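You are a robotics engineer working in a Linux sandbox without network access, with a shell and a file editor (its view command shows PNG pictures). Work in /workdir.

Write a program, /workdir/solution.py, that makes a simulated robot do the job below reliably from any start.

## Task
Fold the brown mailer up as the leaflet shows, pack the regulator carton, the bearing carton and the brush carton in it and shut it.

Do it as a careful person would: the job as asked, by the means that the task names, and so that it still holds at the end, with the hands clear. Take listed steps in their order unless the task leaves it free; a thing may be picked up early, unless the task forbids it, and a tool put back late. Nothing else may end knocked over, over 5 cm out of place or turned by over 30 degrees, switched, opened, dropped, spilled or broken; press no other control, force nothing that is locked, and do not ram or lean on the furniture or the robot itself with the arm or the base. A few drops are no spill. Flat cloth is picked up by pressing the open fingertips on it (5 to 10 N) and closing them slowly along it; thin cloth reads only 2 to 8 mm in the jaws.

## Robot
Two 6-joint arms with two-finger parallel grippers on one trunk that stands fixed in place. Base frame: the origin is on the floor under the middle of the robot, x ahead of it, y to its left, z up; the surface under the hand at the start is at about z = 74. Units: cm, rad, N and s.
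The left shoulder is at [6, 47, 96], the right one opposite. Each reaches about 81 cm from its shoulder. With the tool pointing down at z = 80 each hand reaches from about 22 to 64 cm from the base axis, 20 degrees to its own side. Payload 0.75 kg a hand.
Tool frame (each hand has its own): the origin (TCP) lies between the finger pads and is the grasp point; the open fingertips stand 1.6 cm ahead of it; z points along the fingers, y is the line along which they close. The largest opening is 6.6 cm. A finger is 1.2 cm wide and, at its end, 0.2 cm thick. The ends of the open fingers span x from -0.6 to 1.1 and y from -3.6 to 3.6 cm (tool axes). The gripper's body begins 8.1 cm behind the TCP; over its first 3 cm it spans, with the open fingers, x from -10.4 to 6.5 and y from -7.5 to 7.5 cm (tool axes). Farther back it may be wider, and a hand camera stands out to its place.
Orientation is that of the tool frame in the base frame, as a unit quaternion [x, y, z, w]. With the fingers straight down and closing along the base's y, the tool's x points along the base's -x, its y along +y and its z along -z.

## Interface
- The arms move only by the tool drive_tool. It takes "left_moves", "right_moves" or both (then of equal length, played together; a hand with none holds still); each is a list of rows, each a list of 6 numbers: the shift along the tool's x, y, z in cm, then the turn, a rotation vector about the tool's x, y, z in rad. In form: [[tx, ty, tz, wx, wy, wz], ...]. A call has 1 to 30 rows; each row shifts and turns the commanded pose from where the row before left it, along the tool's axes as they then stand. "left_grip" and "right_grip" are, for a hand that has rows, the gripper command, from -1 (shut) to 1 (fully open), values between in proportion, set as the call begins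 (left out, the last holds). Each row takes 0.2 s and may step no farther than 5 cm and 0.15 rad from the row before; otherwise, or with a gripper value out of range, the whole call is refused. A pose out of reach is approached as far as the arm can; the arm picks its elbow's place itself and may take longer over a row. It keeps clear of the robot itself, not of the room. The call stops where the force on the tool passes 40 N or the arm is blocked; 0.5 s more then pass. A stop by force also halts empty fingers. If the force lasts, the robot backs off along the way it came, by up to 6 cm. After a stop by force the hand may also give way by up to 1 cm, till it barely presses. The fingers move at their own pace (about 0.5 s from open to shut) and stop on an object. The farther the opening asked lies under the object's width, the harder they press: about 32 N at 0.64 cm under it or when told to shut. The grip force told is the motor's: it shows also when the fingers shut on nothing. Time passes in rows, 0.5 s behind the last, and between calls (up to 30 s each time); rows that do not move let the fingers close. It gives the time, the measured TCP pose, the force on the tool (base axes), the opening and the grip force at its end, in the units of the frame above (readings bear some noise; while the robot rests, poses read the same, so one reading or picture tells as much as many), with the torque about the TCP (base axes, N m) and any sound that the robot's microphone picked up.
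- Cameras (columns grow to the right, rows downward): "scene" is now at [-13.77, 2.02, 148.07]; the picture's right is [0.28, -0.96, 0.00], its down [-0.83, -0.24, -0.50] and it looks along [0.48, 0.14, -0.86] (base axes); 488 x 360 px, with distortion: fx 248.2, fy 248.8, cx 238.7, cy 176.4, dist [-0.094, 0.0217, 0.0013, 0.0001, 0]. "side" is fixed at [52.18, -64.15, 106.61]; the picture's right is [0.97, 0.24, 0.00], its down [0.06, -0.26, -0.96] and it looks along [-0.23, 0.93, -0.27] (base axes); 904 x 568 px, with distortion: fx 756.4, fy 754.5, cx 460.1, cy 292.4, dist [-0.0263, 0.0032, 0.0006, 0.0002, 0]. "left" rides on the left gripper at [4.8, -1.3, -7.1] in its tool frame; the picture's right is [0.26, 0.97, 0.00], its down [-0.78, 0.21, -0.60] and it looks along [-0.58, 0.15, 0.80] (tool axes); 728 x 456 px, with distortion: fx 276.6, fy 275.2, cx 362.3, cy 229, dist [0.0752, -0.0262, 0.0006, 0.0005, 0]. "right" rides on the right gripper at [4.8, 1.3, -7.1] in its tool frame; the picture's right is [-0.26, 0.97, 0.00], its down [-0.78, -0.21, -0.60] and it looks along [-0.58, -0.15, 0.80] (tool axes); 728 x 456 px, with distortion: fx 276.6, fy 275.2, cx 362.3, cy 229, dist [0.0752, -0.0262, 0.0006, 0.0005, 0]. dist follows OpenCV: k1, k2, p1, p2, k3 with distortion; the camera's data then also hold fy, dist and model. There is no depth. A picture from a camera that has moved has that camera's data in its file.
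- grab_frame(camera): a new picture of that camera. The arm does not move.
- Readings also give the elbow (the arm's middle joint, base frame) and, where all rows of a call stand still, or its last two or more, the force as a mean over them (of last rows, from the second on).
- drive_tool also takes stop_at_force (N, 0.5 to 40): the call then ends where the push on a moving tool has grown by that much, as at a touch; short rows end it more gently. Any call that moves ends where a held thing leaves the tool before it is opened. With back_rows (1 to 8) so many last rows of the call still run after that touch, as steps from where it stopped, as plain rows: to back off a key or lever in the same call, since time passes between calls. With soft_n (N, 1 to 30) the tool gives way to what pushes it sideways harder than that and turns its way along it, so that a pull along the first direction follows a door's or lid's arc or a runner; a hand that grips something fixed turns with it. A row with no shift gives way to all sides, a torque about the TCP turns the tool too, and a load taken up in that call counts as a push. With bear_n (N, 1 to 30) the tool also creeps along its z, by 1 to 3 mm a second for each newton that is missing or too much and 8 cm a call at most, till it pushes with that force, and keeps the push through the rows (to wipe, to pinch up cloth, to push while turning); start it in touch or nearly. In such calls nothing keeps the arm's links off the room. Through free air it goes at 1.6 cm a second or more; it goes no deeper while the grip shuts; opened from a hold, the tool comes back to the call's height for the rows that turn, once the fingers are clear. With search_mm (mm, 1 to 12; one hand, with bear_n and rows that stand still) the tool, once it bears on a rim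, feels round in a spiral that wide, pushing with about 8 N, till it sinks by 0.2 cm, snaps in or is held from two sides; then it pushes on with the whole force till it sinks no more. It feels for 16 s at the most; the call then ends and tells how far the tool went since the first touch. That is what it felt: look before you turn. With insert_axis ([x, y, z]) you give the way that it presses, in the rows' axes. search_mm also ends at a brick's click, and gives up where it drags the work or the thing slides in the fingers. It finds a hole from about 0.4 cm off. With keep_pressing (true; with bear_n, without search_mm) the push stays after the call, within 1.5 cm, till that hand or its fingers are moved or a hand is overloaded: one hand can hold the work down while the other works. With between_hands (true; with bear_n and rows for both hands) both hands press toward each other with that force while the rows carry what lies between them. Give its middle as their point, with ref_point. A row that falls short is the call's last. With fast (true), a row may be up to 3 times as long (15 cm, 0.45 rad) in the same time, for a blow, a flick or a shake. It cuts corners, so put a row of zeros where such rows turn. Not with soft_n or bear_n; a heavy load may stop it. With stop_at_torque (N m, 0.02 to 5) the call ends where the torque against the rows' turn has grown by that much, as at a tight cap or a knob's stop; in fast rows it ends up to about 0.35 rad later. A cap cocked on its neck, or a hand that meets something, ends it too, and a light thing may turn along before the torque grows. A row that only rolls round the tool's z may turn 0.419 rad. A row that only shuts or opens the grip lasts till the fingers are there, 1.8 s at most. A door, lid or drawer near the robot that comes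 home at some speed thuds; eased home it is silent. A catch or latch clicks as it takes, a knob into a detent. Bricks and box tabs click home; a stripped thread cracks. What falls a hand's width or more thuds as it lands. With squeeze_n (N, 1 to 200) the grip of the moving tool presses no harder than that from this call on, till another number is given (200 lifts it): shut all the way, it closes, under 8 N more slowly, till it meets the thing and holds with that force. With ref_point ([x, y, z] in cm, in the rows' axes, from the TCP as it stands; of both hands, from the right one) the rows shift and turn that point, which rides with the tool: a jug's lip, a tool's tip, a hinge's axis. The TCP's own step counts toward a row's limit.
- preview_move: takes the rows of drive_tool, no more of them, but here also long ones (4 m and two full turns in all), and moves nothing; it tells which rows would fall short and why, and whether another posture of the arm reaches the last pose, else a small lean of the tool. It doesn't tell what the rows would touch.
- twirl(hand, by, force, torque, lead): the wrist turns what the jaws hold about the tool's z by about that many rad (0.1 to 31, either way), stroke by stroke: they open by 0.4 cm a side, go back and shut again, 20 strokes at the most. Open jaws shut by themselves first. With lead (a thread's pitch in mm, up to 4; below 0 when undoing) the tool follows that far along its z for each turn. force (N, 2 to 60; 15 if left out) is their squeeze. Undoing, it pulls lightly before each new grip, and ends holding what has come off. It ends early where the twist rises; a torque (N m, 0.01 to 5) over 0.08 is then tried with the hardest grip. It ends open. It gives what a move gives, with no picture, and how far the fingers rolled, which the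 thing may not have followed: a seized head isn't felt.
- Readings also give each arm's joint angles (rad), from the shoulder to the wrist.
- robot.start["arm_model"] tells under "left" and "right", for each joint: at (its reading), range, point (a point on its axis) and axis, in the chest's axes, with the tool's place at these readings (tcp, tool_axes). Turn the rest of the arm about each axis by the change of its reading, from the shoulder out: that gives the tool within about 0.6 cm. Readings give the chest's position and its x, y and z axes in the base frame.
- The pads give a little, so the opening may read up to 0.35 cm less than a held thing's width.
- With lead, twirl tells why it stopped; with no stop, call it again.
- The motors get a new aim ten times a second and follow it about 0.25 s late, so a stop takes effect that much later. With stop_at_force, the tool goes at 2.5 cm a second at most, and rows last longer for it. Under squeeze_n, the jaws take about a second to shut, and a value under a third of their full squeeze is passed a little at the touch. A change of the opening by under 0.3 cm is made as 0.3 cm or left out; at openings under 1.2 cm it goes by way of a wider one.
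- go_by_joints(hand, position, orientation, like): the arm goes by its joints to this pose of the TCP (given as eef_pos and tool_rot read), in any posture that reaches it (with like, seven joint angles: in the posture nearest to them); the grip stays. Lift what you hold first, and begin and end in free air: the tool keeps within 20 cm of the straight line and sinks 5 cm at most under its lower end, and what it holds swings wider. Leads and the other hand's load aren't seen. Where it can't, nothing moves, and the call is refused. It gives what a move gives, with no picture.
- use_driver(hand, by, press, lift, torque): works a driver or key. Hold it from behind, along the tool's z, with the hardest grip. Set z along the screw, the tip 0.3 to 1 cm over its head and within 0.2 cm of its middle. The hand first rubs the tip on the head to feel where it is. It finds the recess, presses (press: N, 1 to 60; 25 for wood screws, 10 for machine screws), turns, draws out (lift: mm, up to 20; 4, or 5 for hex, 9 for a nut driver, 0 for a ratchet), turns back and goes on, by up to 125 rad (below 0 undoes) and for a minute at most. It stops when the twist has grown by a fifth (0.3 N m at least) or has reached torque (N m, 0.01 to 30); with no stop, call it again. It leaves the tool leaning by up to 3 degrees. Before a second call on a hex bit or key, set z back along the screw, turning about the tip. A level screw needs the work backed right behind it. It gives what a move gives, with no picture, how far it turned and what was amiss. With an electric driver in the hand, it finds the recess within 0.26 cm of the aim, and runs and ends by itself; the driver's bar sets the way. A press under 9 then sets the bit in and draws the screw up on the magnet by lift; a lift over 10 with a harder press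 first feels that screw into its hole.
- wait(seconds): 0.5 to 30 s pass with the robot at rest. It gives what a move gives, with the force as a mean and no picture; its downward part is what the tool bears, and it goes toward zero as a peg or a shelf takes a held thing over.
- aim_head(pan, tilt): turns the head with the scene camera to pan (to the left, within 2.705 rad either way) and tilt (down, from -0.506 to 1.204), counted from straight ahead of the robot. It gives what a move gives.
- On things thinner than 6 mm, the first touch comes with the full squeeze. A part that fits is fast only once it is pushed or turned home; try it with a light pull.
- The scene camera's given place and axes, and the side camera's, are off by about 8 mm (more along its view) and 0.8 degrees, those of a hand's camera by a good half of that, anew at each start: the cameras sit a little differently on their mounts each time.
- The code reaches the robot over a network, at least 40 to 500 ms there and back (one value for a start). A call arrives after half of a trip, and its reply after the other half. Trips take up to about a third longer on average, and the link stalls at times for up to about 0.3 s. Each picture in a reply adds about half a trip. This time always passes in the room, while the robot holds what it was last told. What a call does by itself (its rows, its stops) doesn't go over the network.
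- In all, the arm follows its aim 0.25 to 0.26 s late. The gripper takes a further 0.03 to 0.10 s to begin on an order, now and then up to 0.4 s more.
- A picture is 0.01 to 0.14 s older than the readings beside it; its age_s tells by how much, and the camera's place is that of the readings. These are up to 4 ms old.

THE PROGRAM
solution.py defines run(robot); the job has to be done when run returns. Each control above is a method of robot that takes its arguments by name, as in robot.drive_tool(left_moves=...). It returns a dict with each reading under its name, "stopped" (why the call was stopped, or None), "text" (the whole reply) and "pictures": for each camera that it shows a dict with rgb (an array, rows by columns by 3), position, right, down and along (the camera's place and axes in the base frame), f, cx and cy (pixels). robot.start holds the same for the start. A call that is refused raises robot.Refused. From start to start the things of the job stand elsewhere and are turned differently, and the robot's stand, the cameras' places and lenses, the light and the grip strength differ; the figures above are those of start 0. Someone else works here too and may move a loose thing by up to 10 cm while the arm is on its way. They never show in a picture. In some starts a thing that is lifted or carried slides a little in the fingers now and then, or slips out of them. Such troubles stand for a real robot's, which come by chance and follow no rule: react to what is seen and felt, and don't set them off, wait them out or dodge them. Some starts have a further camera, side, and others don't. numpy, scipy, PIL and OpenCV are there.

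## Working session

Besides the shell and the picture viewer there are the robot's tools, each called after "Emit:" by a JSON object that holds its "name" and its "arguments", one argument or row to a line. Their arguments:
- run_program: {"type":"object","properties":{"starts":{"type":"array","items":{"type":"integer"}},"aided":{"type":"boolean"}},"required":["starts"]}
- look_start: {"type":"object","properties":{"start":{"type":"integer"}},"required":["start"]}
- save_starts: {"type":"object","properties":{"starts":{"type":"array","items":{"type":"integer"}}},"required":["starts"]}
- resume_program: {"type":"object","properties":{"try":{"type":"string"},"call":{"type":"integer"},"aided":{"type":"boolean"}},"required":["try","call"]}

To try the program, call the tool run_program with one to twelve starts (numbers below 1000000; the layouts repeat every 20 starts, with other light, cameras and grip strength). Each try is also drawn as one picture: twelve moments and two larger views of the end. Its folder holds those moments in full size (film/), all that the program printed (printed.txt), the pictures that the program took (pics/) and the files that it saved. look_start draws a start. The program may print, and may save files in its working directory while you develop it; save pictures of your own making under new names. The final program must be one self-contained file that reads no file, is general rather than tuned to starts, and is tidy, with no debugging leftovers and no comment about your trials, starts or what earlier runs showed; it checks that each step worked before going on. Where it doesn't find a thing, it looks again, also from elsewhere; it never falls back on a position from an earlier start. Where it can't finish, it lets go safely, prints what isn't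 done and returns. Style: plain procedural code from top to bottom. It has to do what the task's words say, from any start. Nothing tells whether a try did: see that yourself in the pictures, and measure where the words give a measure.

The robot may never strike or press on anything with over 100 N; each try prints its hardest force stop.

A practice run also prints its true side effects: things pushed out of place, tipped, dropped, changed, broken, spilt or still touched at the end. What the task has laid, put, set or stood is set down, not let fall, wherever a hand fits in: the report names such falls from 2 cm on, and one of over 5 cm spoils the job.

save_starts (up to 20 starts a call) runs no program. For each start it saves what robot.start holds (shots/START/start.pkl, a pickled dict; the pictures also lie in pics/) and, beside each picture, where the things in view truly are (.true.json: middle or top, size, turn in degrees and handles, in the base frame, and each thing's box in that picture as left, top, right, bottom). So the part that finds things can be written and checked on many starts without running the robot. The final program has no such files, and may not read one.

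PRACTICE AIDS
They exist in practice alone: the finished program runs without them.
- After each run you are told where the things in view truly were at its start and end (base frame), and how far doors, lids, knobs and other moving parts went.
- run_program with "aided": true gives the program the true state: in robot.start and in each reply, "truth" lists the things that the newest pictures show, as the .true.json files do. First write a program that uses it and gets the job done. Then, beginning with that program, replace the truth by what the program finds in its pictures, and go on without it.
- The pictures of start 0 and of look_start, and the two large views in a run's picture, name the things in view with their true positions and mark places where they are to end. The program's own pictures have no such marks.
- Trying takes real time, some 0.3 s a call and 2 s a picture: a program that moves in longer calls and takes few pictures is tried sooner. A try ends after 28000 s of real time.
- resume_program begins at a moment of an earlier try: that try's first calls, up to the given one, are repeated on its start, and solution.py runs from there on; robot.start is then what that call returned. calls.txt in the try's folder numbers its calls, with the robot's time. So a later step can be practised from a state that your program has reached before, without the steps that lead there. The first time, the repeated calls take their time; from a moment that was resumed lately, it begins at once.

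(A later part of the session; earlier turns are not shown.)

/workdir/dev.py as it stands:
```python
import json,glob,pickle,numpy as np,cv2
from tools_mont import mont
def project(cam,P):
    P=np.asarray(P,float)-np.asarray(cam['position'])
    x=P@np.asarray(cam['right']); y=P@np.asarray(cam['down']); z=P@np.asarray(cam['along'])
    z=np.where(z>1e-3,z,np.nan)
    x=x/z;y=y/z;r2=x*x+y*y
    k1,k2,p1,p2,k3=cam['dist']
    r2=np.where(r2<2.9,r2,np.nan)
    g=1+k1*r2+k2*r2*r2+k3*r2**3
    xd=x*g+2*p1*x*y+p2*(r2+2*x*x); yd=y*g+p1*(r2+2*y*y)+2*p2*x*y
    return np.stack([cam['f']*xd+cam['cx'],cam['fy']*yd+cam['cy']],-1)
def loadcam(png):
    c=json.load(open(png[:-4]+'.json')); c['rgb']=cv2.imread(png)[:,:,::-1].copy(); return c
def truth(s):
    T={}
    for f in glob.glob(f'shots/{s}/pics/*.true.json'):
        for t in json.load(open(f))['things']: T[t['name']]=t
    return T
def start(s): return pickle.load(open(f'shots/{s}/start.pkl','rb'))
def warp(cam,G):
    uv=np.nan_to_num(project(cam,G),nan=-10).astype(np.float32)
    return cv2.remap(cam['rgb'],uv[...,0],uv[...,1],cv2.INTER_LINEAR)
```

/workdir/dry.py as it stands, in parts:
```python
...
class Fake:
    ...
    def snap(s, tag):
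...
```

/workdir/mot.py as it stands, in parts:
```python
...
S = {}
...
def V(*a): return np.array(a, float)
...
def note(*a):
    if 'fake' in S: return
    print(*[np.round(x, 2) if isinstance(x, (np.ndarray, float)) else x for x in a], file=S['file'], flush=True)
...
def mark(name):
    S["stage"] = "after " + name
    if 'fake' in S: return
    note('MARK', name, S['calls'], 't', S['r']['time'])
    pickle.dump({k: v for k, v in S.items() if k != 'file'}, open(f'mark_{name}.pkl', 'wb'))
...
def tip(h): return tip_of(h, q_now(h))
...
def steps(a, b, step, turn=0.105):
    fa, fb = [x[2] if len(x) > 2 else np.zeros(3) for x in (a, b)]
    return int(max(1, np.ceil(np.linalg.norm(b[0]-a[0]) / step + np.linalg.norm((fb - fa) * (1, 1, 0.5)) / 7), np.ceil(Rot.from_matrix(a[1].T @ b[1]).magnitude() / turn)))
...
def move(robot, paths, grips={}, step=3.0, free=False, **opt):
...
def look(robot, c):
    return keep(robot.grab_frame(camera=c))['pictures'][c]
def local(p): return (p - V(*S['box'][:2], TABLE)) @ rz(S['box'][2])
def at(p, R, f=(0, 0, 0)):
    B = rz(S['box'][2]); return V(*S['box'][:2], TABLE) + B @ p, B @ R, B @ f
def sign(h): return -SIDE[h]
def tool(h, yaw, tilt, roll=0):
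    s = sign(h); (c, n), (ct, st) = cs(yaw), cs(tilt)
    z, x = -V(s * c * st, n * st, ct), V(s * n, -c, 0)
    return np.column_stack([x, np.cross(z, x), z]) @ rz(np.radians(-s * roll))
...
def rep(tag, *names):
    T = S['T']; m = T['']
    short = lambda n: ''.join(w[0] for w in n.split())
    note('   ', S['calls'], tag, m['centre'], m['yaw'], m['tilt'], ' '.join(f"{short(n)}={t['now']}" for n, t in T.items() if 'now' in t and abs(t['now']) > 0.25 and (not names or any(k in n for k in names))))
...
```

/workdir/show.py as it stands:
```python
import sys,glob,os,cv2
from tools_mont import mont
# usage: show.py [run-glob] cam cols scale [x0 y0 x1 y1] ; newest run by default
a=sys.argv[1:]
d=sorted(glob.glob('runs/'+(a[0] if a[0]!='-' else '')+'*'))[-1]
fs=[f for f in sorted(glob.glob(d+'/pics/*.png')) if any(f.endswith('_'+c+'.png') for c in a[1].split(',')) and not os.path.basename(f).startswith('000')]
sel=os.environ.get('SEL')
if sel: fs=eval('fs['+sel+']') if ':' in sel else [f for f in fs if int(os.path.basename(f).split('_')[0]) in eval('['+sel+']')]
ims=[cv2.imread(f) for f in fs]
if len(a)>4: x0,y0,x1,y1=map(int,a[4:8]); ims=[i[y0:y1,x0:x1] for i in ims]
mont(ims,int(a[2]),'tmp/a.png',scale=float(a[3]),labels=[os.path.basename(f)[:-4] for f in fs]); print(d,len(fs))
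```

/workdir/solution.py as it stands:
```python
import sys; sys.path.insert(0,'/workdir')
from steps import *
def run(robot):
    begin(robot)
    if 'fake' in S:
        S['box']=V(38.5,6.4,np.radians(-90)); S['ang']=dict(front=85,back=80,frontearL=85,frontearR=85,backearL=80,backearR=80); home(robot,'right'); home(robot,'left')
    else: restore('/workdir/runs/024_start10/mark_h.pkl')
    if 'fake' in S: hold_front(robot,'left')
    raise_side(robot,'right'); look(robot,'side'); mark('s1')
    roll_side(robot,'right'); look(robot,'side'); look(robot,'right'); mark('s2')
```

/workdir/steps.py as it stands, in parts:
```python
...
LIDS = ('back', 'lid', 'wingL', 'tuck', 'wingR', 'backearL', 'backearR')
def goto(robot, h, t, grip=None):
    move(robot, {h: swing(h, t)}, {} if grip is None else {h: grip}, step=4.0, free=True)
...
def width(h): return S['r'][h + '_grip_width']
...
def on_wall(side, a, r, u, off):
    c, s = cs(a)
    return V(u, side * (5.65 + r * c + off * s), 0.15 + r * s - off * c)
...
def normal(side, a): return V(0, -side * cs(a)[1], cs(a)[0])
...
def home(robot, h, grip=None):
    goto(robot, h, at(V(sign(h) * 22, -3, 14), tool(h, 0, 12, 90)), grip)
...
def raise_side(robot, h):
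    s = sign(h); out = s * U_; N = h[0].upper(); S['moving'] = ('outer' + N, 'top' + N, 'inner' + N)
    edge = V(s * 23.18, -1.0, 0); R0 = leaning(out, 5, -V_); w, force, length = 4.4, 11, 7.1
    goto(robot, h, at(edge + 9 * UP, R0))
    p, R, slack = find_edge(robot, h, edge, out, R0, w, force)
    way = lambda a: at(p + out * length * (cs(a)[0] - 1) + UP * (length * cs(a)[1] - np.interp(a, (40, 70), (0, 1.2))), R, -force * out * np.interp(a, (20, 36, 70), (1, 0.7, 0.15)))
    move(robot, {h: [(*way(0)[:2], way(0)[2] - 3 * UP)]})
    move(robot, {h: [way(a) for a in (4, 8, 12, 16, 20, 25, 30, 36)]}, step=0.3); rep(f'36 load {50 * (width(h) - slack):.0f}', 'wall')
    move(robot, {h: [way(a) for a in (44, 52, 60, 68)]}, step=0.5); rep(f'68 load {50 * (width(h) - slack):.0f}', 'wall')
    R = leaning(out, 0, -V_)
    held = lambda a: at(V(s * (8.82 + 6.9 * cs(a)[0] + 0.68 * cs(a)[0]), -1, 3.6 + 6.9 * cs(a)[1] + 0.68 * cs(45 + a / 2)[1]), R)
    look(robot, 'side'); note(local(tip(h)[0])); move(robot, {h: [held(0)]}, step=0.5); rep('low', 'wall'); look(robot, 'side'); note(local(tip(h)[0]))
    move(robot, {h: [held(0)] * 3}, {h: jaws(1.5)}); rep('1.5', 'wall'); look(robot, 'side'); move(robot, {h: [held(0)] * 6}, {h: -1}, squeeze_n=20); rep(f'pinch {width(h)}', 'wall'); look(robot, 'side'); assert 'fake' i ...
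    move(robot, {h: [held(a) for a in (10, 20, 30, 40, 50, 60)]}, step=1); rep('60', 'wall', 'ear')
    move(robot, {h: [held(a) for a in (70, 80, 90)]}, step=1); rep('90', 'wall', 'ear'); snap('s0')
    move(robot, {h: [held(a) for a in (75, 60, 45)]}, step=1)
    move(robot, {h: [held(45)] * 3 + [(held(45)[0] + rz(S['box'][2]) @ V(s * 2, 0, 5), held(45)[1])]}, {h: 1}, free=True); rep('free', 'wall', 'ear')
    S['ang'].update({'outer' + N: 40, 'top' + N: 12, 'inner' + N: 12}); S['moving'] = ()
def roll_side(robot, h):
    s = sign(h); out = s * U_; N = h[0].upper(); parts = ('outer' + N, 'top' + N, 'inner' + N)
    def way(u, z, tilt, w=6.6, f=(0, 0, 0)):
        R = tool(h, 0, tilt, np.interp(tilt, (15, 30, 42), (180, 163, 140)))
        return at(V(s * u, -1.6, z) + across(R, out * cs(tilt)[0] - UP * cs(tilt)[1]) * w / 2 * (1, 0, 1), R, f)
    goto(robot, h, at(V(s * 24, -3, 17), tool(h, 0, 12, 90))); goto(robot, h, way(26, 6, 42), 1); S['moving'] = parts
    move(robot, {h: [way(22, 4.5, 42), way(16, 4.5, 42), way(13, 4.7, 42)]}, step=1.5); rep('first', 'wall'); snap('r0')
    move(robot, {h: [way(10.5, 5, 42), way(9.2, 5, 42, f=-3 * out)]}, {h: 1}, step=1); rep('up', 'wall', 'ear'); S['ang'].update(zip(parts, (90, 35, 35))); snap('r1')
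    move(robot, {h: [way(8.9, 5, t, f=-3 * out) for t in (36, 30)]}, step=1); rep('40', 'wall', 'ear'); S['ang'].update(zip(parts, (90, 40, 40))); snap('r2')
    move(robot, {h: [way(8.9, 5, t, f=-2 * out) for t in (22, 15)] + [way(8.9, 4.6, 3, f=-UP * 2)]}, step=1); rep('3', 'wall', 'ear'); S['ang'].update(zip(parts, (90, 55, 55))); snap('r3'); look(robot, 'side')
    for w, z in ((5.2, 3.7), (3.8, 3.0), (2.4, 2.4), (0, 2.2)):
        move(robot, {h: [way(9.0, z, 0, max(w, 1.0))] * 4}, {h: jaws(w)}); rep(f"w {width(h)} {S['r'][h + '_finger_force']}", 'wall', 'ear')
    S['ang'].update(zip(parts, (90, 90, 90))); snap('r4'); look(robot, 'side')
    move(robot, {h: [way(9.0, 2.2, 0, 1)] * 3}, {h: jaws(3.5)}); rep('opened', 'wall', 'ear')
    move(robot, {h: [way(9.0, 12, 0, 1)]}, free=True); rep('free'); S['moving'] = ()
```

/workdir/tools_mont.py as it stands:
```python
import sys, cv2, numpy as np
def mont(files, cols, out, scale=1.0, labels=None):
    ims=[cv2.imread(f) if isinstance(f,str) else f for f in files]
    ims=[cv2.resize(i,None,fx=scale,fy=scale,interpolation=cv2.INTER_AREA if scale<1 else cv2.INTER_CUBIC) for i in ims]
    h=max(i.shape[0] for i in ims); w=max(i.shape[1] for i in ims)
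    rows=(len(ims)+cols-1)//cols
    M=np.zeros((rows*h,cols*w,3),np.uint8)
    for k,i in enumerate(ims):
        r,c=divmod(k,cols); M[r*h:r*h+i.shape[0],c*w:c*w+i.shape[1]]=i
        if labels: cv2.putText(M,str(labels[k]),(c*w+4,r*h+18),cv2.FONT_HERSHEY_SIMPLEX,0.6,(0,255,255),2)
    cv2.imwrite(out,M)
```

View /workdir/tmp/a.png

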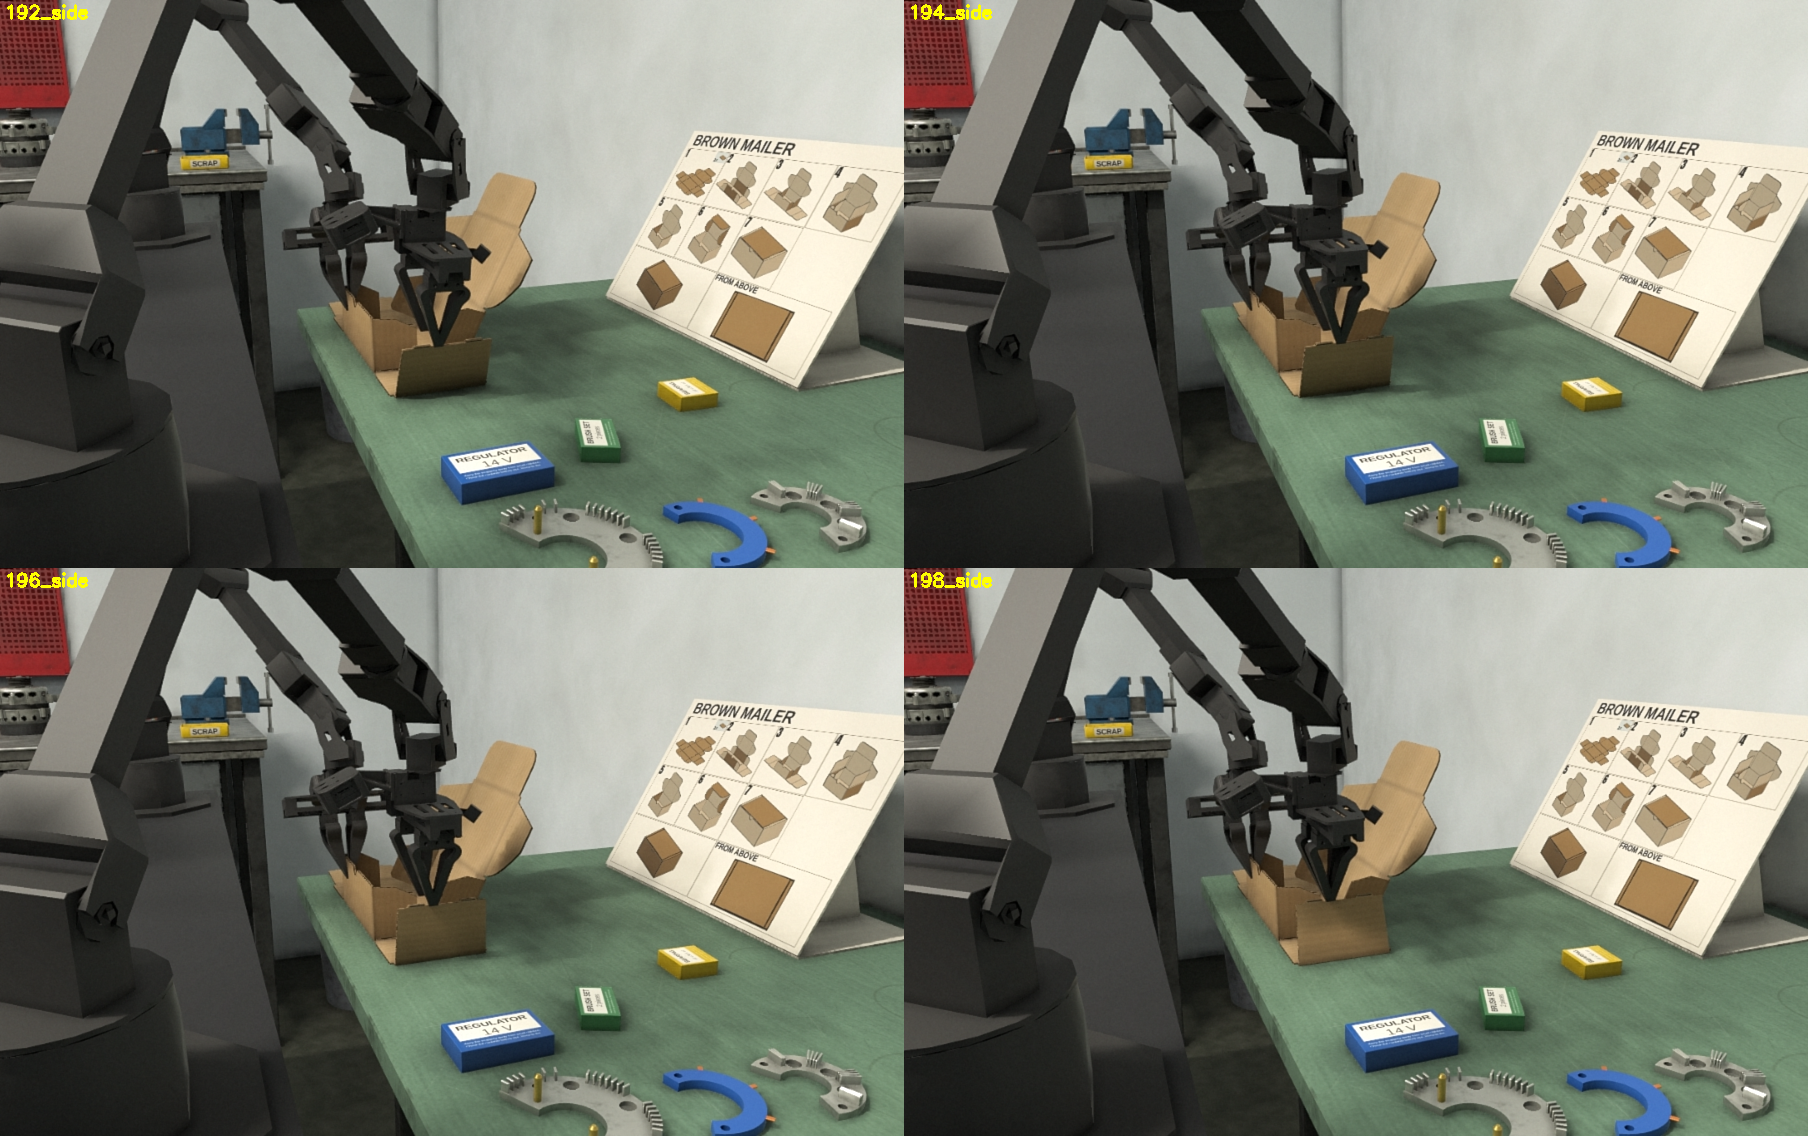

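```bash
cd /workdir; python - <<'E'
s=open('steps.py').read()
a=s.index("    look(robot, 'side'); note(local(tip(h)[0])); move(robot, {h: [held(0)]}")
b=s.index("    move(robot, {h: [held(a) for a in (10, 20, 30, 40, 50, 60)]}")
s=s[:a]+"""    move(robot, {h: [at(V(s * 17.6, -1, 7.8), R), at(V(s * 20.5, -1, 7.5), R), at(V(s * 20.5, -1, 4.2), R)]}, {h: 1}, step=1.5, free=True); rep('low', 'wall'); look(robot, 'side')
    move(robot, {h: [held(0)]}, step=1); move(robot, {h: [held(0)] * 5}, {h: -1}); rep(f'pinch {width(h)}', 'wall'); assert 'fake' in S or width(h) > 0.05
"""+s[b:]
s=s.replace("rep('90', 'wall', 'ear'); snap('s0')","rep('90', 'wall', 'ear'); snap('s0'); look(robot, 'side')")
open('steps.py','w').write(s)
E
python dry.py 10 2>&1 | tail -20
```

```text
   call 1 None {'hands': 0.8}
   call 5 None {'lf:frontearL': 0.5}
   call 6 None {'lf:frontearL': 0.4}
   call 7 None {'lf:frontearL': 0.4}
   snap s0 {'lf:front': -0.1, 'lf:frontearL': 0.4}
   snap r0 {'lf:front': -0.1, 'lf:frontearL': 0.4, 'rf:outerR': -0.1, 'rf:topR': -0.1, 'rf:innerR': -0.1}
   call 29 after s1 {'rf:frontearR': 0.1}
   snap r1 {'lf:front': -0.1, 'lf:frontearL': 0.4, 'rf:frontearR': 0.1, 'rf:outerR': -0.1, 'rf:topR': 0.8, 'rf:innerR': -0.1}
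   call 30 after s1 {'rf:frontearR': -0.1}
   snap r2 {'lf:front': -0.1, 'lf:frontearL': 0.4, 'rf:frontearR': -0.1, 'rf:outerR': -0.1, 'rf:topR': 0.6, 'rf:innerR': -0.1}
   call 31 after s1 {'rf:frontearR': -0.1, 'hands': 0.5}
   snap r3 {'lf:front': -0.1, 'lf:frontearL': 0.4, 'rf:frontearR': -0.1, 'rf:outerR': -0.1, 'rf:topR': 0.1, 'rf:innerR': -0.0}
   call 33 after s1 {'rf:frontearR': -0.1, 'hands': 0.8}
   call 34 after s1 {'rf:frontearR': -0.1, 'rf:backearR': 0.8}
   call 35 after s1 {'rf:frontearR': -0.1, 'rf:backearR': 0.5}
   call 36 after s1 {'rf:frontearR': -0.1, 'rf:backearR': 0.5}
   snap r4 {'lf:front': -0.1, 'lf:frontearL': 0.4, 'rf:frontearR': -0.1, 'rf:backearR': 0.5, 'rf:outerR': -0.1, 'rf:topR': -0.1, 'rf:innerR': -0.1}
   call 38 after s1 {'rf:backearR': 1.0}
time 83 calls 41
```

Emit:
{"name": "resume_program", "arguments": {
  "try": "runs/024_start10",
  "call": 139,
  "aided": true
}}

```text
start 10: the program crashed; ended at 323 s after 12 calls; force stops 0; side effects: mailer front is still touched; picture: runs/027_start10/film.png
truly, at the start (base frame, cm): brown mailer middle [35.5, 1.3, 74.1], turned -93.0 degrees; regulator carton middle [36.8, -30.8, 75.0], turned 1.0 degrees; brown mailer inside top [35.9, 1.3, 74.3], turned -93.0 degrees; bearing carton middle [62.8, -21.8, 74.8], turned 87.0 degrees; brush carton middle [48.1, -28.0, 74.8], turned 67.0 degrees; brown mailer front wall middle [26.4, 1.7, 74.1], turned to -0.0 degrees (shut 90.0, open 0.0); brown mailer back wall middle [44.6, 0.9, 74.1], turned to -0.0 degrees (shut 90.0, open 0.0); brown mailer right outer wall middle [34.9, -10.9, 74.1], turned to -0.0 degrees (shut 90.0, open 0.0); brown mailer left outer wall middle [36.0, 13.6, 74.1], turned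 to -0.0 degrees (shut 90.0, open 0.0); large heat sink middle [39.2, -43.3, 75.4], turned -84.0 degrees; brown mailer right front ear middle [26.0, -9.3, 74.1], turned to -0.0 degrees (shut 90.0, open 0.0); brown mailer right back ear middle [43.9, -10.1, 74.1], turned to 0.0 degrees (shut 90.0, open 0.0); brown mailer left front ear middle [27.0, 12.7, 74.1], turned to -0.0 degrees (shut 90.0, open 0.0); lead frame middle [49.9, -44.6, 74.4], turned -98.0 degrees; brown mailer left back ear middle [44.9, 11.9, 74.1], turned to 0.0 degrees (shut 90.0, open 0.0); brown mailer right wall top middle [34.8, -14.7, 74.1], turned to 0.0 degrees (shut 90.0, open 0.0)
truly, at the end (base frame, cm): brown mailer middle [38.2, 6.5, 74.2], turned -89.0 degrees; regulator carton middle [36.8, -30.8, 75.0], turned 1.0 degrees; brown mailer inside top [38.6, 6.5, 74.3], turned -89.0 degrees; bearing carton middle [62.8, -21.8, 74.8], turned 87.0 degrees; brush carton middle [48.1, -28.0, 74.8], turned 67.0 degrees; brown mailer left front ear middle [34.9, 15.1, 77.5], turned to 86.4 degrees (shut 90.0, open 0.0); brown mailer right inner wall middle [38.6, -12.8, 75.9], turned to 29.9 degrees (shut 90.0, open 0.0); brown mailer right wall top middle [38.5, -9.6, 74.2], turned to 0.6 degrees (shut 90.0, open 0.0); brown mailer front wall middle [32.5, 6.4, 77.6], turned to 89.2 degrees (shut 90.0, open 0.0); brown mailer right outer wall middle [38.4, -5.8, 74.2], turned to 0.0 degrees (shut 90.0, open 0.0); brown mailer right front ear middle [35.2, -2.3, 77.5], turned to 83.7 degrees (shut 90.0, open 0.0); brown mailer right back ear middle [43.2, -2.5, 78.2], turned to 77.0 degrees (shut 90.0, open 0.0); brown mailer left outer wall middle [38.0, 18.8, 74.2], turned to 0.1 degrees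 (shut 90.0, open 0.0); brown mailer left back ear middle [42.9, 15.5, 78.2], turned to 79.8 degrees (shut 90.0, open 0.0); brown mailer left wall top middle [38.0, 22.6, 74.2], turned to 1.1 degrees (shut 90.0, open 0.0); brown mailer back wall middle [45.4, 6.6, 77.3], turned to 64.6 degrees (shut 90.0, open 0.0)
truly, parts that move: brown mailer front wall turns from 90 (shut) to 0 (open) degrees: -0 at the start, -0 to 89.3 on the way, 89.2 at the end; brown mailer back wall turns from 90 (shut) to 0 (open) degrees: -0 at the start, -0 to 64.6 on the way, 64.6 at the end; brown mailer right outer wall turns from 90 (shut) to 0 (open) degrees: -0 at the start, -0.1 to 0.3 on the way, 0 at the end; brown mailer left outer wall turns from 90 (shut) to 0 (open) degrees: -0 at the start, -0 to 0.1 on the way, 0.1 at the end; brown mailer right front ear turns from 90 (shut) to 0 (open) degrees: -0 at the start, -0 to 83.7 on the way, 83.7 at the end; brown mailer right back ear turns from 90 (shut) to 0 (open) degrees: 0 at the start, 0 to 77 on the way, 77 at the end; brown mailer left front ear turns from 90 (shut) to 0 (open) degrees: -0 at the start, -0 to 86.4 on the way, 86.4 at the end; brown mailer left back ear turns from 90 (shut) to 0 (open) degrees: 0 at the start, 0 to 79.8 on the way, 79.8 at the end
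Traceback (most recent call last):
  File "solution.py", line 9, in run
    raise_side(robot,'right'); look(robot,'side'); mark('s1')
    ~~~~~~~~~~^^^^^^^^^^^^^^^
  File "/workdir/steps.py", line 163, in raise_side
    move(robot, {h: [held(0)]}, step=1); move(robot, {h: [held(0)] * 5}, {h: -1}); rep(f'pinch {width(h)}', 'wall'); assert 'fake' in S or width(h) > 0.05
                                                                                                                            ^^^^^^^^^^^^^^^^^^^^^^^^^^^^^^
AssertionError
```

```bash
cd /workdir; cat runs/027_start10/log.txt; python show.py - side 1 1.5 250 150 600 420
```

```text
  edge 1.04 -0.3 z -0.25 -0.22 load 5.0 2.0
    146 36 load 5 [38.2, 6.5, 74.2] -89.0 0 fw=89.3 bw=64.6 rwt=14.8 lwt=1.2 riw=21.4
    147 68 load 6 [38.2, 6.5, 74.1] -89.0 0 fw=89.0 bw=64.6 rwt=1.7 lwt=1.2 riw=66.9
    148 low [38.2, 6.5, 74.2] -89.0 0 fw=89.2 bw=64.6 rwt=0.6 lwt=1.2 riw=29.9
    151 pinch 0.0 [38.2, 6.5, 74.2] -89.0 0 fw=89.2 bw=64.6 rwt=0.6 lwt=1.1 riw=29.9
runs/027_start10 1
```

View /workdir/tmp/a.png

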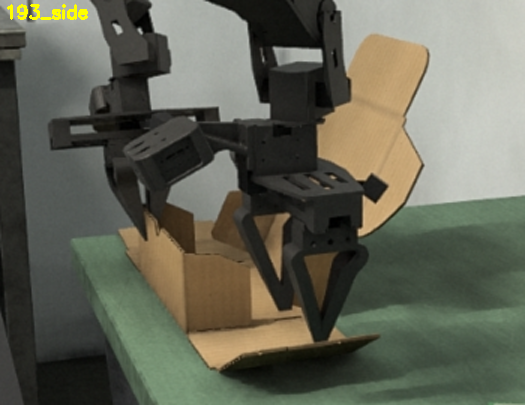

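```bash
cd /workdir; python - <<'E'
s=open('steps.py').read()
s=s.replace("at(V(s * 20.5, -1, 7.5), R), at(V(s * 20.5, -1, 4.2), R)]}, {h: 1}, step=1.5, free=True); rep('low', 'wall'); look(robot, 'side')","at(V(s * 21.0, -1, 6.5), R), at(V(s * 21.0, -1, 1.8), R), at(V(s * 18.5, -1, 2.0), R)]}, {h: 1}, step=1.5, free=True); rep('low', 'wall')")
open('steps.py','w').write(s)
E
python dry.py 10 2>&1 | tail -2
```

```text
   call 37 after s1 {'rf:backearR': 1.0}
time 83 calls 40
```

Emit:
{"name": "resume_program", "arguments": {
  "try": "runs/024_start10",
  "call": 139,
  "aided": true
}}

```text
start 10: the program ran to its end; ended at 358 s after 33 calls; force stops 0; side effects: mailer front is still touched; picture: runs/028_start10/film.png
truly, at the start (base frame, cm): brown mailer middle [35.5, 1.3, 74.1], turned -93.0 degrees; regulator carton middle [36.8, -30.8, 75.0], turned 1.0 degrees; brown mailer inside top [35.9, 1.3, 74.3], turned -93.0 degrees; bearing carton middle [62.8, -21.8, 74.8], turned 87.0 degrees; brush carton middle [48.1, -28.0, 74.8], turned 67.0 degrees; brown mailer front wall middle [26.4, 1.7, 74.1], turned to -0.0 degrees (shut 90.0, open 0.0); brown mailer back wall middle [44.6, 0.9, 74.1], turned to -0.0 degrees (shut 90.0, open 0.0); brown mailer right outer wall middle [34.9, -10.9, 74.1], turned to -0.0 degrees (shut 90.0, open 0.0); brown mailer left outer wall middle [36.0, 13.6, 74.1], turned to -0.0 degrees (shut 90.0, open 0.0); large heat sink middle [39.2, -43.3, 75.4], turned -84.0 degrees; brown mailer right front ear middle [26.0, -9.3, 74.1], turned to -0.0 degrees (shut 90.0, open 0.0); brown mailer right back ear middle [43.9, -10.1, 74.1], turned to 0.0 degrees (shut 90.0, open 0.0); brown mailer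 left front ear middle [27.0, 12.7, 74.1], turned to -0.0 degrees (shut 90.0, open 0.0); lead frame middle [49.9, -44.6, 74.4], turned -98.0 degrees; brown mailer left back ear middle [44.9, 11.9, 74.1], turned to 0.0 degrees (shut 90.0, open 0.0); brown mailer right wall top middle [34.8, -14.7, 74.1], turned to 0.0 degrees (shut 90.0, open 0.0)
truly, at the end (base frame, cm): brown mailer middle [38.3, 6.6, 74.2], turned -89.0 degrees; regulator carton middle [36.8, -30.8, 75.0], turned 1.0 degrees; brown mailer inside top [38.7, 6.6, 74.3], turned -89.0 degrees; bearing carton middle [62.8, -21.8, 74.8], turned 87.0 degrees; brush carton middle [48.1, -28.0, 74.8], turned 67.0 degrees; brown mailer left front ear middle [34.9, 15.1, 77.5], turned to 86.4 degrees (shut 90.0, open 0.0); brown mailer right inner wall middle [38.6, -4.7, 82.6], turned to 67.6 degrees (shut 90.0, open 0.0); brown mailer front wall middle [32.6, 6.4, 77.6], turned to 89.2 degrees (shut 90.0, open 0.0); brown mailer right wall top middle [38.6, -6.8, 79.8], turned to 14.0 degrees (shut 90.0, open 0.0); brown mailer right front ear middle [35.3, -2.2, 77.5], turned to 85.9 degrees (shut 90.0, open 0.0); brown mailer left outer wall middle [38.0, 18.9, 74.2], turned to 0.1 degrees (shut 90.0, open 0.0); brown mailer right outer wall middle [38.6, -4.5, 76.8], turned to 50.4 degrees (shut 90.0, open 0.0); brown mailer right back ear middle [43.4, -2.3, 78.2], turned to 77.1 degrees (shut 90.0, open 0.0); brown mailer left back ear middle [42.9, 15.6, 78.2], turned to 79.8 degrees (shut 90.0, open 0.0); brown mailer right lid wing middle [49.5, -3.4, 85.4], turned to -0.1 degrees (shut 90.0, open 0.0); brown mailer left wall top middle [37.9, 22.7, 74.2], turned to 1.1 degrees (shut 90.0, open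 0.0)
truly, parts that move: brown mailer front wall turns from 90 (shut) to 0 (open) degrees: -0 at the start, -0 to 89.5 on the way, 89.2 at the end; brown mailer back wall turns from 90 (shut) to 0 (open) degrees: -0 at the start, -0 to 65.2 on the way, 65.2 at the end; brown mailer right outer wall turns from 90 (shut) to 0 (open) degrees: -0 at the start, -0.1 to 90.3 on the way, 50.4 at the end; brown mailer left outer wall turns from 90 (shut) to 0 (open) degrees: -0 at the start, -0 to 0.1 on the way, 0.1 at the end; brown mailer right front ear turns from 90 (shut) to 0 (open) degrees: -0 at the start, -0 to 90 on the way, 85.9 at the end; brown mailer right back ear turns from 90 (shut) to 0 (open) degrees: 0 at the start, 0 to 90.6 on the way, 77.1 at the end; brown mailer left front ear turns from 90 (shut) to 0 (open) degrees: -0 at the start, -0 to 86.4 on the way, 86.4 at the end; brown mailer left back ear turns from 90 (shut) to 0 (open) degrees: 0 at the start, 0 to 79.8 on the way, 79.8 at the end
```

```bash
cd /workdir; cat runs/028_start10/log.txt; python show.py - side 3 1.3 250 120 600 420
```

```text
  edge 1.04 -0.3 z -0.25 -0.22 load 5.0 2.0
    146 36 load 5 [38.2, 6.5, 74.2] -89.0 0 fw=89.3 bw=64.6 rwt=15.4 lwt=1.2 riw=20.3
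    147 68 load 6 [38.2, 6.5, 74.1] -89.0 0 fw=89.0 bw=64.6 rwt=4.3 lwt=1.2 riw=63.3
    148 low [38.2, 6.5, 74.2] -89.0 0 fw=89.2 bw=64.6 rwt=2.1 lwt=1.2 riw=28.4
    150 pinch 0.21 [38.2, 6.5, 74.2] -89.0 0 fw=89.2 bw=64.6 row=4.4 rwt=14.0 lwt=1.1 riw=69.6
    151 60 [38.2, 6.5, 74.2] -90.0 0 fw=89.4 bw=64.6 row=56.3 rfe=86.7 rbe=77.0 lfe=86.4 lbe=79.8 rwt=3.2 lwt=1.1 riw=30.3
    152 90 [38.2, 6.5, 74.2] -89.0 0 fw=89.1 bw=64.6 row=84.9 rfe=89.1 rbe=87.0 lfe=86.4 lbe=79.8 rwt=-1.6 lwt=1.1 riw=7.9
    155 free [38.2, 6.5, 74.2] -89.0 0 fw=89.2 bw=64.8 row=38.6 rfe=84.3 rbe=77.1 lfe=86.4 lbe=79.8 rwt=3.2 lwt=1.1 riw=30.4
MARK s1 156 t 331.8
    159 first [38.2, 6.5, 74.2] -89.0 0 fw=89.1 bw=64.8 row=80.0 rwt=5.6 lwt=1.1 riw=37.1
    160 up [38.4, 6.7, 74.2] -88.0 0 fw=89.0 bw=64.8 row=90.3 rfe=90.0 rbe=90.6 lfe=86.4 lbe=79.8 rwt=12.2 lwt=1.1 riw=56.4
    161 40 [38.4, 6.7, 74.2] -88.0 0 fw=89.1 bw=64.8 row=90.3 rfe=90.0 rbe=90.6 lfe=86.4 lbe=79.8 rwt=13.2 lwt=1.1 riw=65.4
    162 3 [38.4, 6.7, 74.2] -88.0 0 fw=89.1 bw=64.8 row=90.2 rfe=89.8 rbe=90.3 lfe=86.4 lbe=79.8 rwt=13.3 lwt=1.1 riw=101.0
    164 w 5.21 0.1 [38.4, 6.7, 74.2] -88.0 0 fw=89.1 bw=64.9 row=90.0 rfe=89.6 rbe=89.8 lfe=86.4 lbe=79.8 rwt=12.0 lwt=1.1 riw=113.8
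    165 w 3.72 3.6 [38.5, 6.8, 74.1] -87.0 0 fw=88.9 bw=65.0 row=89.9 rfe=89.6 rbe=89.5 lfe=86.4 lbe=79.8 rwt=16.1 lwt=1.1 riw=123.3
    166 w 2.97 24.2 [38.5, 6.8, 74.1] -87.0 0 fw=88.9 bw=65.0 row=89.8 rfe=89.5 rbe=89.4 lfe=86.4 lbe=79.8 rwt=26.9 lwt=1.1 riw=119.6
    167 w 2.85 20.9 [38.5, 6.8, 74.1] -87.0 0 fw=88.9 bw=65.1 row=89.6 rfe=89.5 rbe=89.3 lfe=86.4 lbe=79.8 rwt=31.7 lwt=1.1 riw=116.4
    169 opened [38.4, 6.7, 74.2] -88.0 0 fw=89.0 bw=65.2 row=89.5 rfe=89.5 rbe=89.2 lfe=86.4 lbe=79.8 rwt=31.6 lwt=1.1 riw=114.6
    170 free [38.3, 6.6, 74.2] -89.0 0 fw=89.2 bw=65.2 row=50.4 rfe=85.9 rbe=77.1 lfe=86.4 lbe=79.8 rwt=14.0 llw=19.8 l=0.6 tf=0.6 lwt=1.1 riw=67.9
MARK s2 172 t 358.2
runs/028_start10 5
```

View /workdir/tmp/a.png

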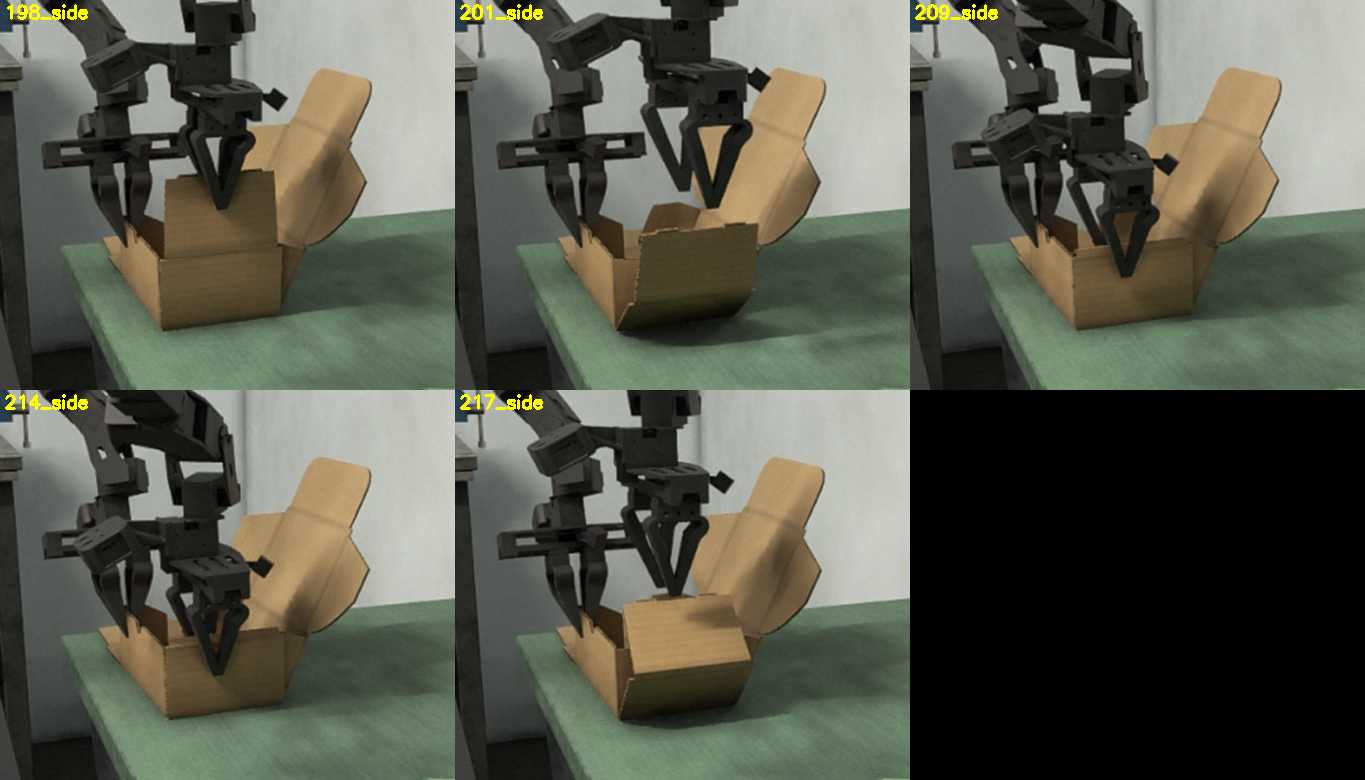

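```bash
cd /workdir; cat >> steps.py <<'E'
def right_back(robot, h, top=98):
    way = lambda a, u=4.5: at(on_wall(1, a, 19.5, sign(h) * u, 0.6), tool(h, np.interp(a, (35, 80), (-3, 10)), 82, 90), normal(1, a) * np.clip(a - 60, 0, 120) * 0.012)
    goto(robot, h, at(V(sign(h) * 24, 4, 22), tool(h, 0, 45, 90)), -1); goto(robot, h, way(48, 15)); S['moving'] = LIDS
    move(robot, {h: [way(48)] + [way(a) for a in (60, 75, 88, top)]}, step=2); rep('pushed'); S['ang'].update(back=90)
    move(robot, {h: [way(88), way(76), way(70), way(70, 15)]}, step=2, free=True); rep('free', 'wall'); S['ang'].update(back=85); S['moving'] = ()
    goto(robot, h, at(V(sign(h) * 24, 2, 22), tool(h, 0, 45, 90)))
E
python - <<'E'
s=open('/workdir/solution.py').read()
s=s.replace("    raise_side(robot,'right')","    right_back(robot,'right'); home(robot,'right'); mark('rb')\n    raise_side(robot,'right')")
open('/workdir/solution.py','w').write(s)
s=open('/workdir/steps.py').read()
s=s.replace("""rep(f"w {width(h)} {S['r'][h + '_finger_force']}", 'wall', 'ear')""","""rep(f"w {width(h)} {S['r'][h + '_finger_force']} {local(tip(h)[0]).round(1)}", 'wall', 'ear')""")
open('/workdir/steps.py','w').write(s)
E
python dry.py 10 2>&1 | head -12
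```

```text
   call 1 None {'hands': 0.8}
   call 5 None {'lf:frontearL': 0.5}
   call 6 None {'lf:frontearL': 0.4}
   call 7 None {'lf:frontearL': 0.4}
[('run', 9), ('right_back', 187)] right cannot reach [57.6  1.9 88.2] [-0.01  0.99 -0.14] [ 0.48767738  1.22443298  0.66151216  1.57978513  1.07776974 -1.85439379]
time 27 calls 9
```

```bash
cd /workdir; python - <<'E'
s=open('/workdir/steps.py').read()
s=s.replace("""    way = lambda a, u=4.5: at(on_wall(1, a, 19.5, sign(h) * u, 0.6), tool(h, np.interp(a, (35, 80), (-3, 10)), 82, 90), normal(1, a) * np.clip(a - 60, 0, 120) * 0.012)
    goto(robot, h, at(V(sign(h) * 24, 4, 22), tool(h, 0, 45, 90)), -1); goto(robot, h, way(48, 15)); S['moving'] = LIDS
    move(robot, {h: [way(48)] + [way(a) for a in (60, 75, 88, top)]}""","""    way = lambda a, u=5.0: at(on_wall(1, a, 20.5, sign(h) * u, 0.6), tool(h, np.interp(a, (50, 80), (-8, 10)), 82, 90), normal(1, a) * np.clip(a - 60, 0, 120) * 0.012)
    goto(robot, h, at(V(sign(h) * 24, 4, 22), tool(h, 0, 45, 90)), -1); goto(robot, h, way(52, 15)); S['moving'] = LIDS
    move(robot, {h: [way(52)] + [way(a) for a in (60, 75, 88, top)]}""")
open('/workdir/steps.py','w').write(s)
E
sed -i 's/back=80,frontearL/back=62,frontearL/' solution.py; python dry.py 10 2>&1 | head -14
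```

```text
   call 1 None {'hands': 0.8}
   call 5 None {'lf:frontearL': 0.5}
   call 6 None {'lf:frontearL': 0.4}
   call 7 None {'lf:frontearL': 0.4}
   snap s0 {'lf:front': -0.1, 'lf:frontearL': 0.4}
   snap r0 {'lf:front': -0.1, 'lf:frontearL': 0.4, 'rf:outerR': -0.1, 'rf:topR': -0.1, 'rf:innerR': -0.1}
   call 34 after s1 {'rf:frontearR': 0.1, 'rb:wingR': 1.0}
   snap r1 {'lf:front': -0.1, 'lf:frontearL': 0.4, 'rf:frontearR': 0.1, 'rf:outerR': -0.1, 'rf:topR': 0.8, 'rf:innerR': -0.1, 'rb:wingR': 1.0}
   call 35 after s1 {'rf:frontearR': -0.1}
   snap r2 {'lf:front': -0.1, 'lf:frontearL': 0.4, 'rf:frontearR': -0.1, 'rf:outerR': -0.1, 'rf:topR': 0.6, 'rf:innerR': -0.1}
   call 36 after s1 {'rf:frontearR': -0.1, 'hands': 0.5}
   snap r3 {'lf:front': -0.1, 'lf:frontearL': 0.4, 'rf:frontearR': -0.1, 'rf:outerR': -0.1, 'rf:topR': 0.1, 'rf:innerR': -0.0}
   call 38 after s1 {'rf:frontearR': -0.1, 'rf:backearR': 0.8, 'hands': 0.8}
   call 39 after s1 {'rf:frontearR': -0.1, 'rf:backearR': 0.5}
```

Emit:
{"name": "resume_program", "arguments": {
  "try": "runs/024_start10",
  "call": 139,
  "aided": true
}}

```text
start 10: the program crashed; ended at 338 s after 17 calls; force stops 0; side effects: mailer front is still touched; picture: runs/029_start10/film.png
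truly, at the start (base frame, cm): brown mailer middle [35.5, 1.3, 74.1], turned -93.0 degrees; regulator carton middle [36.8, -30.8, 75.0], turned 1.0 degrees; brown mailer inside top [35.9, 1.3, 74.3], turned -93.0 degrees; bearing carton middle [62.8, -21.8, 74.8], turned 87.0 degrees; brush carton middle [48.1, -28.0, 74.8], turned 67.0 degrees; brown mailer front wall middle [26.4, 1.7, 74.1], turned to -0.0 degrees (shut 90.0, open 0.0); brown mailer back wall middle [44.6, 0.9, 74.1], turned to -0.0 degrees (shut 90.0, open 0.0); brown mailer right outer wall middle [34.9, -10.9, 74.1], turned to -0.0 degrees (shut 90.0, open 0.0); brown mailer left outer wall middle [36.0, 13.6, 74.1], turned to -0.0 degrees (shut 90.0, open 0.0); large heat sink middle [39.2, -43.3, 75.4], turned -84.0 degrees; brown mailer right front ear middle [26.0, -9.3, 74.1], turned to -0.0 degrees (shut 90.0, open 0.0); brown mailer right back ear middle [43.9, -10.1, 74.1], turned to 0.0 degrees (shut 90.0, open 0.0); brown mailer left front ear middle [27.0, 12.7, 74.1], turned to -0.0 degrees (shut 90.0, open 0.0); lead frame middle [49.9, -44.6, 74.4], turned -98.0 degrees; brown mailer left back ear middle [44.9, 11.9, 74.1], turned to 0.0 degrees (shut 90.0, open 0.0); brown mailer right wall top middle [34.8, -14.7, 74.1], turned to 0.0 degrees (shut 90.0, open 0.0)
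truly, at the end (base frame, cm): brown mailer middle [38.2, 6.5, 74.2], turned -89.0 degrees; regulator carton middle [36.8, -30.8, 75.0], turned 1.0 degrees; brown mailer inside top [38.6, 6.5, 74.3], turned -89.0 degrees; bearing carton middle [62.8, -21.8, 74.8], turned 87.0 degrees; brush carton middle [48.1, -28.0, 74.8], turned 67.0 degrees; brown mailer left front ear middle [34.9, 15.1, 77.5], turned to 86.4 degrees (shut 90.0, open 0.0); brown mailer right wall top middle [38.5, -9.6, 74.2], turned to 2.3 degrees (shut 90.0, open 0.0); brown mailer front wall middle [32.5, 6.4, 77.6], turned to 89.1 degrees (shut 90.0, open 0.0); brown mailer right inner wall middle [38.5, -13.3, 74.3], turned to -0.4 degrees (shut 90.0, open 0.0); brown mailer right outer wall middle [38.4, -5.8, 74.2], turned to 0.0 degrees (shut 90.0, open 0.0); brown mailer right front ear middle [35.2, -2.3, 77.5], turned to 83.7 degrees (shut 90.0, open 0.0); brown mailer right back ear middle [41.9, -2.5, 77.7], turned to 77.0 degrees (shut 90.0, open 0.0); brown mailer left back ear middle [41.6, 15.5, 77.7], turned to 79.8 degrees (shut 90.0, open 0.0); brown mailer left outer wall middle [38.0, 18.8, 74.2], turned to 0.4 degrees (shut 90.0, open 0.0); brown mailer right lid wing middle [45.1, -3.7, 86.5], turned to -0.1 degrees (shut 90.0, open 0.0); brown mailer back wall middle [44.2, 6.6, 77.6], turned to 84.5 degrees (shut 90.0, open 0.0)
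truly, parts that move: brown mailer front wall turns from 90 (shut) to 0 (open) degrees: -0 at the start, -0 to 91.8 on the way, 89.1 at the end; brown mailer back wall turns from 90 (shut) to 0 (open) degrees: -0 at the start, -0 to 92.4 on the way, 84.5 at the end; brown mailer right outer wall turns from 90 (shut) to 0 (open) degrees: -0 at the start, -0 to 0.4 on the way, 0 at the end; brown mailer left outer wall turns from 90 (shut) to 0 (open) degrees: -0 at the start, -0 to 0.5 on the way, 0.4 at the end; brown mailer right front ear turns from 90 (shut) to 0 (open) degrees: -0 at the start, -0 to 83.7 on the way, 83.7 at the end; brown mailer right back ear turns from 90 (shut) to 0 (open) degrees: 0 at the start, 0 to 77 on the way, 77 at the end; brown mailer left front ear turns from 90 (shut) to 0 (open) degrees: -0 at the start, -0 to 86.4 on the way, 86.4 at the end; brown mailer left back ear turns from 90 (shut) to 0 (open) degrees: 0 at the start, 0 to 79.8 on the way, 79.8 at the end
Traceback (most recent call last):
  File "solution.py", line 10, in run
    raise_side(robot,'right'); look(robot,'side'); mark('s1')
    ~~~~~~~~~~^^^^^^^^^^^^^^^
  File "/workdir/steps.py", line 163, in raise_side
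    move(robot, {h: [held(0)]}, step=1); move(robot, {h: [held(0)] * 5}, {h: -1}); rep(f'pinch {width(h)}', 'wall'); assert 'fake' in S or width(h) > 0.05
                                                                                                                            ^^^^^^^^^^^^^^^^^^^^^^^^^^^^^^
AssertionError
```

```bash
cd /workdir; cat runs/029_start10/log.txt; python show.py - side 3 1.3 250 120 600 420
```

```text
    142 pushed [38.2, 6.5, 74.4] -89.0 3 fw=91.8 bw=92.4 rfe=83.7 rbe=77.0 lfe=86.4 lbe=79.8 rwt=0.7 llw=19.8 l=5.3 tf=0.5 lwt=1.2
    143 free [38.3, 6.5, 74.2] -89.0 0 fw=89.0 bw=84.7 low=0.5 rwt=0.7 lwt=1.2
MARK rb 145 t 313.2
  edge 1.31 -0.28 z -0.15 -0.05 load 2.5 1.4
    152 36 load 0 [38.2, 6.5, 74.2] -89.0 0 fw=89.2 bw=84.5 low=0.5 rwt=2.3 lwt=1.1 riw=-0.4
    153 68 load 0 [38.2, 6.5, 74.2] -89.0 0 fw=89.2 bw=84.5 low=0.5 rwt=2.3 lwt=1.1 riw=-0.4
    154 low [38.2, 6.5, 74.2] -89.0 0 fw=89.2 bw=84.5 low=0.5 rwt=2.3 lwt=1.1 riw=-0.4
    156 pinch 0.0 [38.2, 6.5, 74.2] -89.0 0 fw=89.1 bw=84.5 low=0.4 rwt=2.3 lwt=1.1 riw=-0.4Traceback (most recent call last):
  File "/workdir/show.py", line 11, in <module>
    mont(ims,int(a[2]),'tmp/a.png',scale=float(a[3]),labels=[os.path.basename(f)[:-4] for f in fs]); print(d,len(fs))
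    ~~~~^^^^^^^^^^^^^^^^^^^^^^^^^^^^^^^^^^^^^^^^^^^^^^^^^^^^^^^^^^^^^^^^^^^^^^^^^^^^^^^^^^^^^^^^^^^
  File "/workdir/tools_mont.py", line 5, in mont
    h=max(i.shape[0] for i in ims); w=max(i.shape[1] for i in ims)
ValueError: max() iterable argument is empty
```

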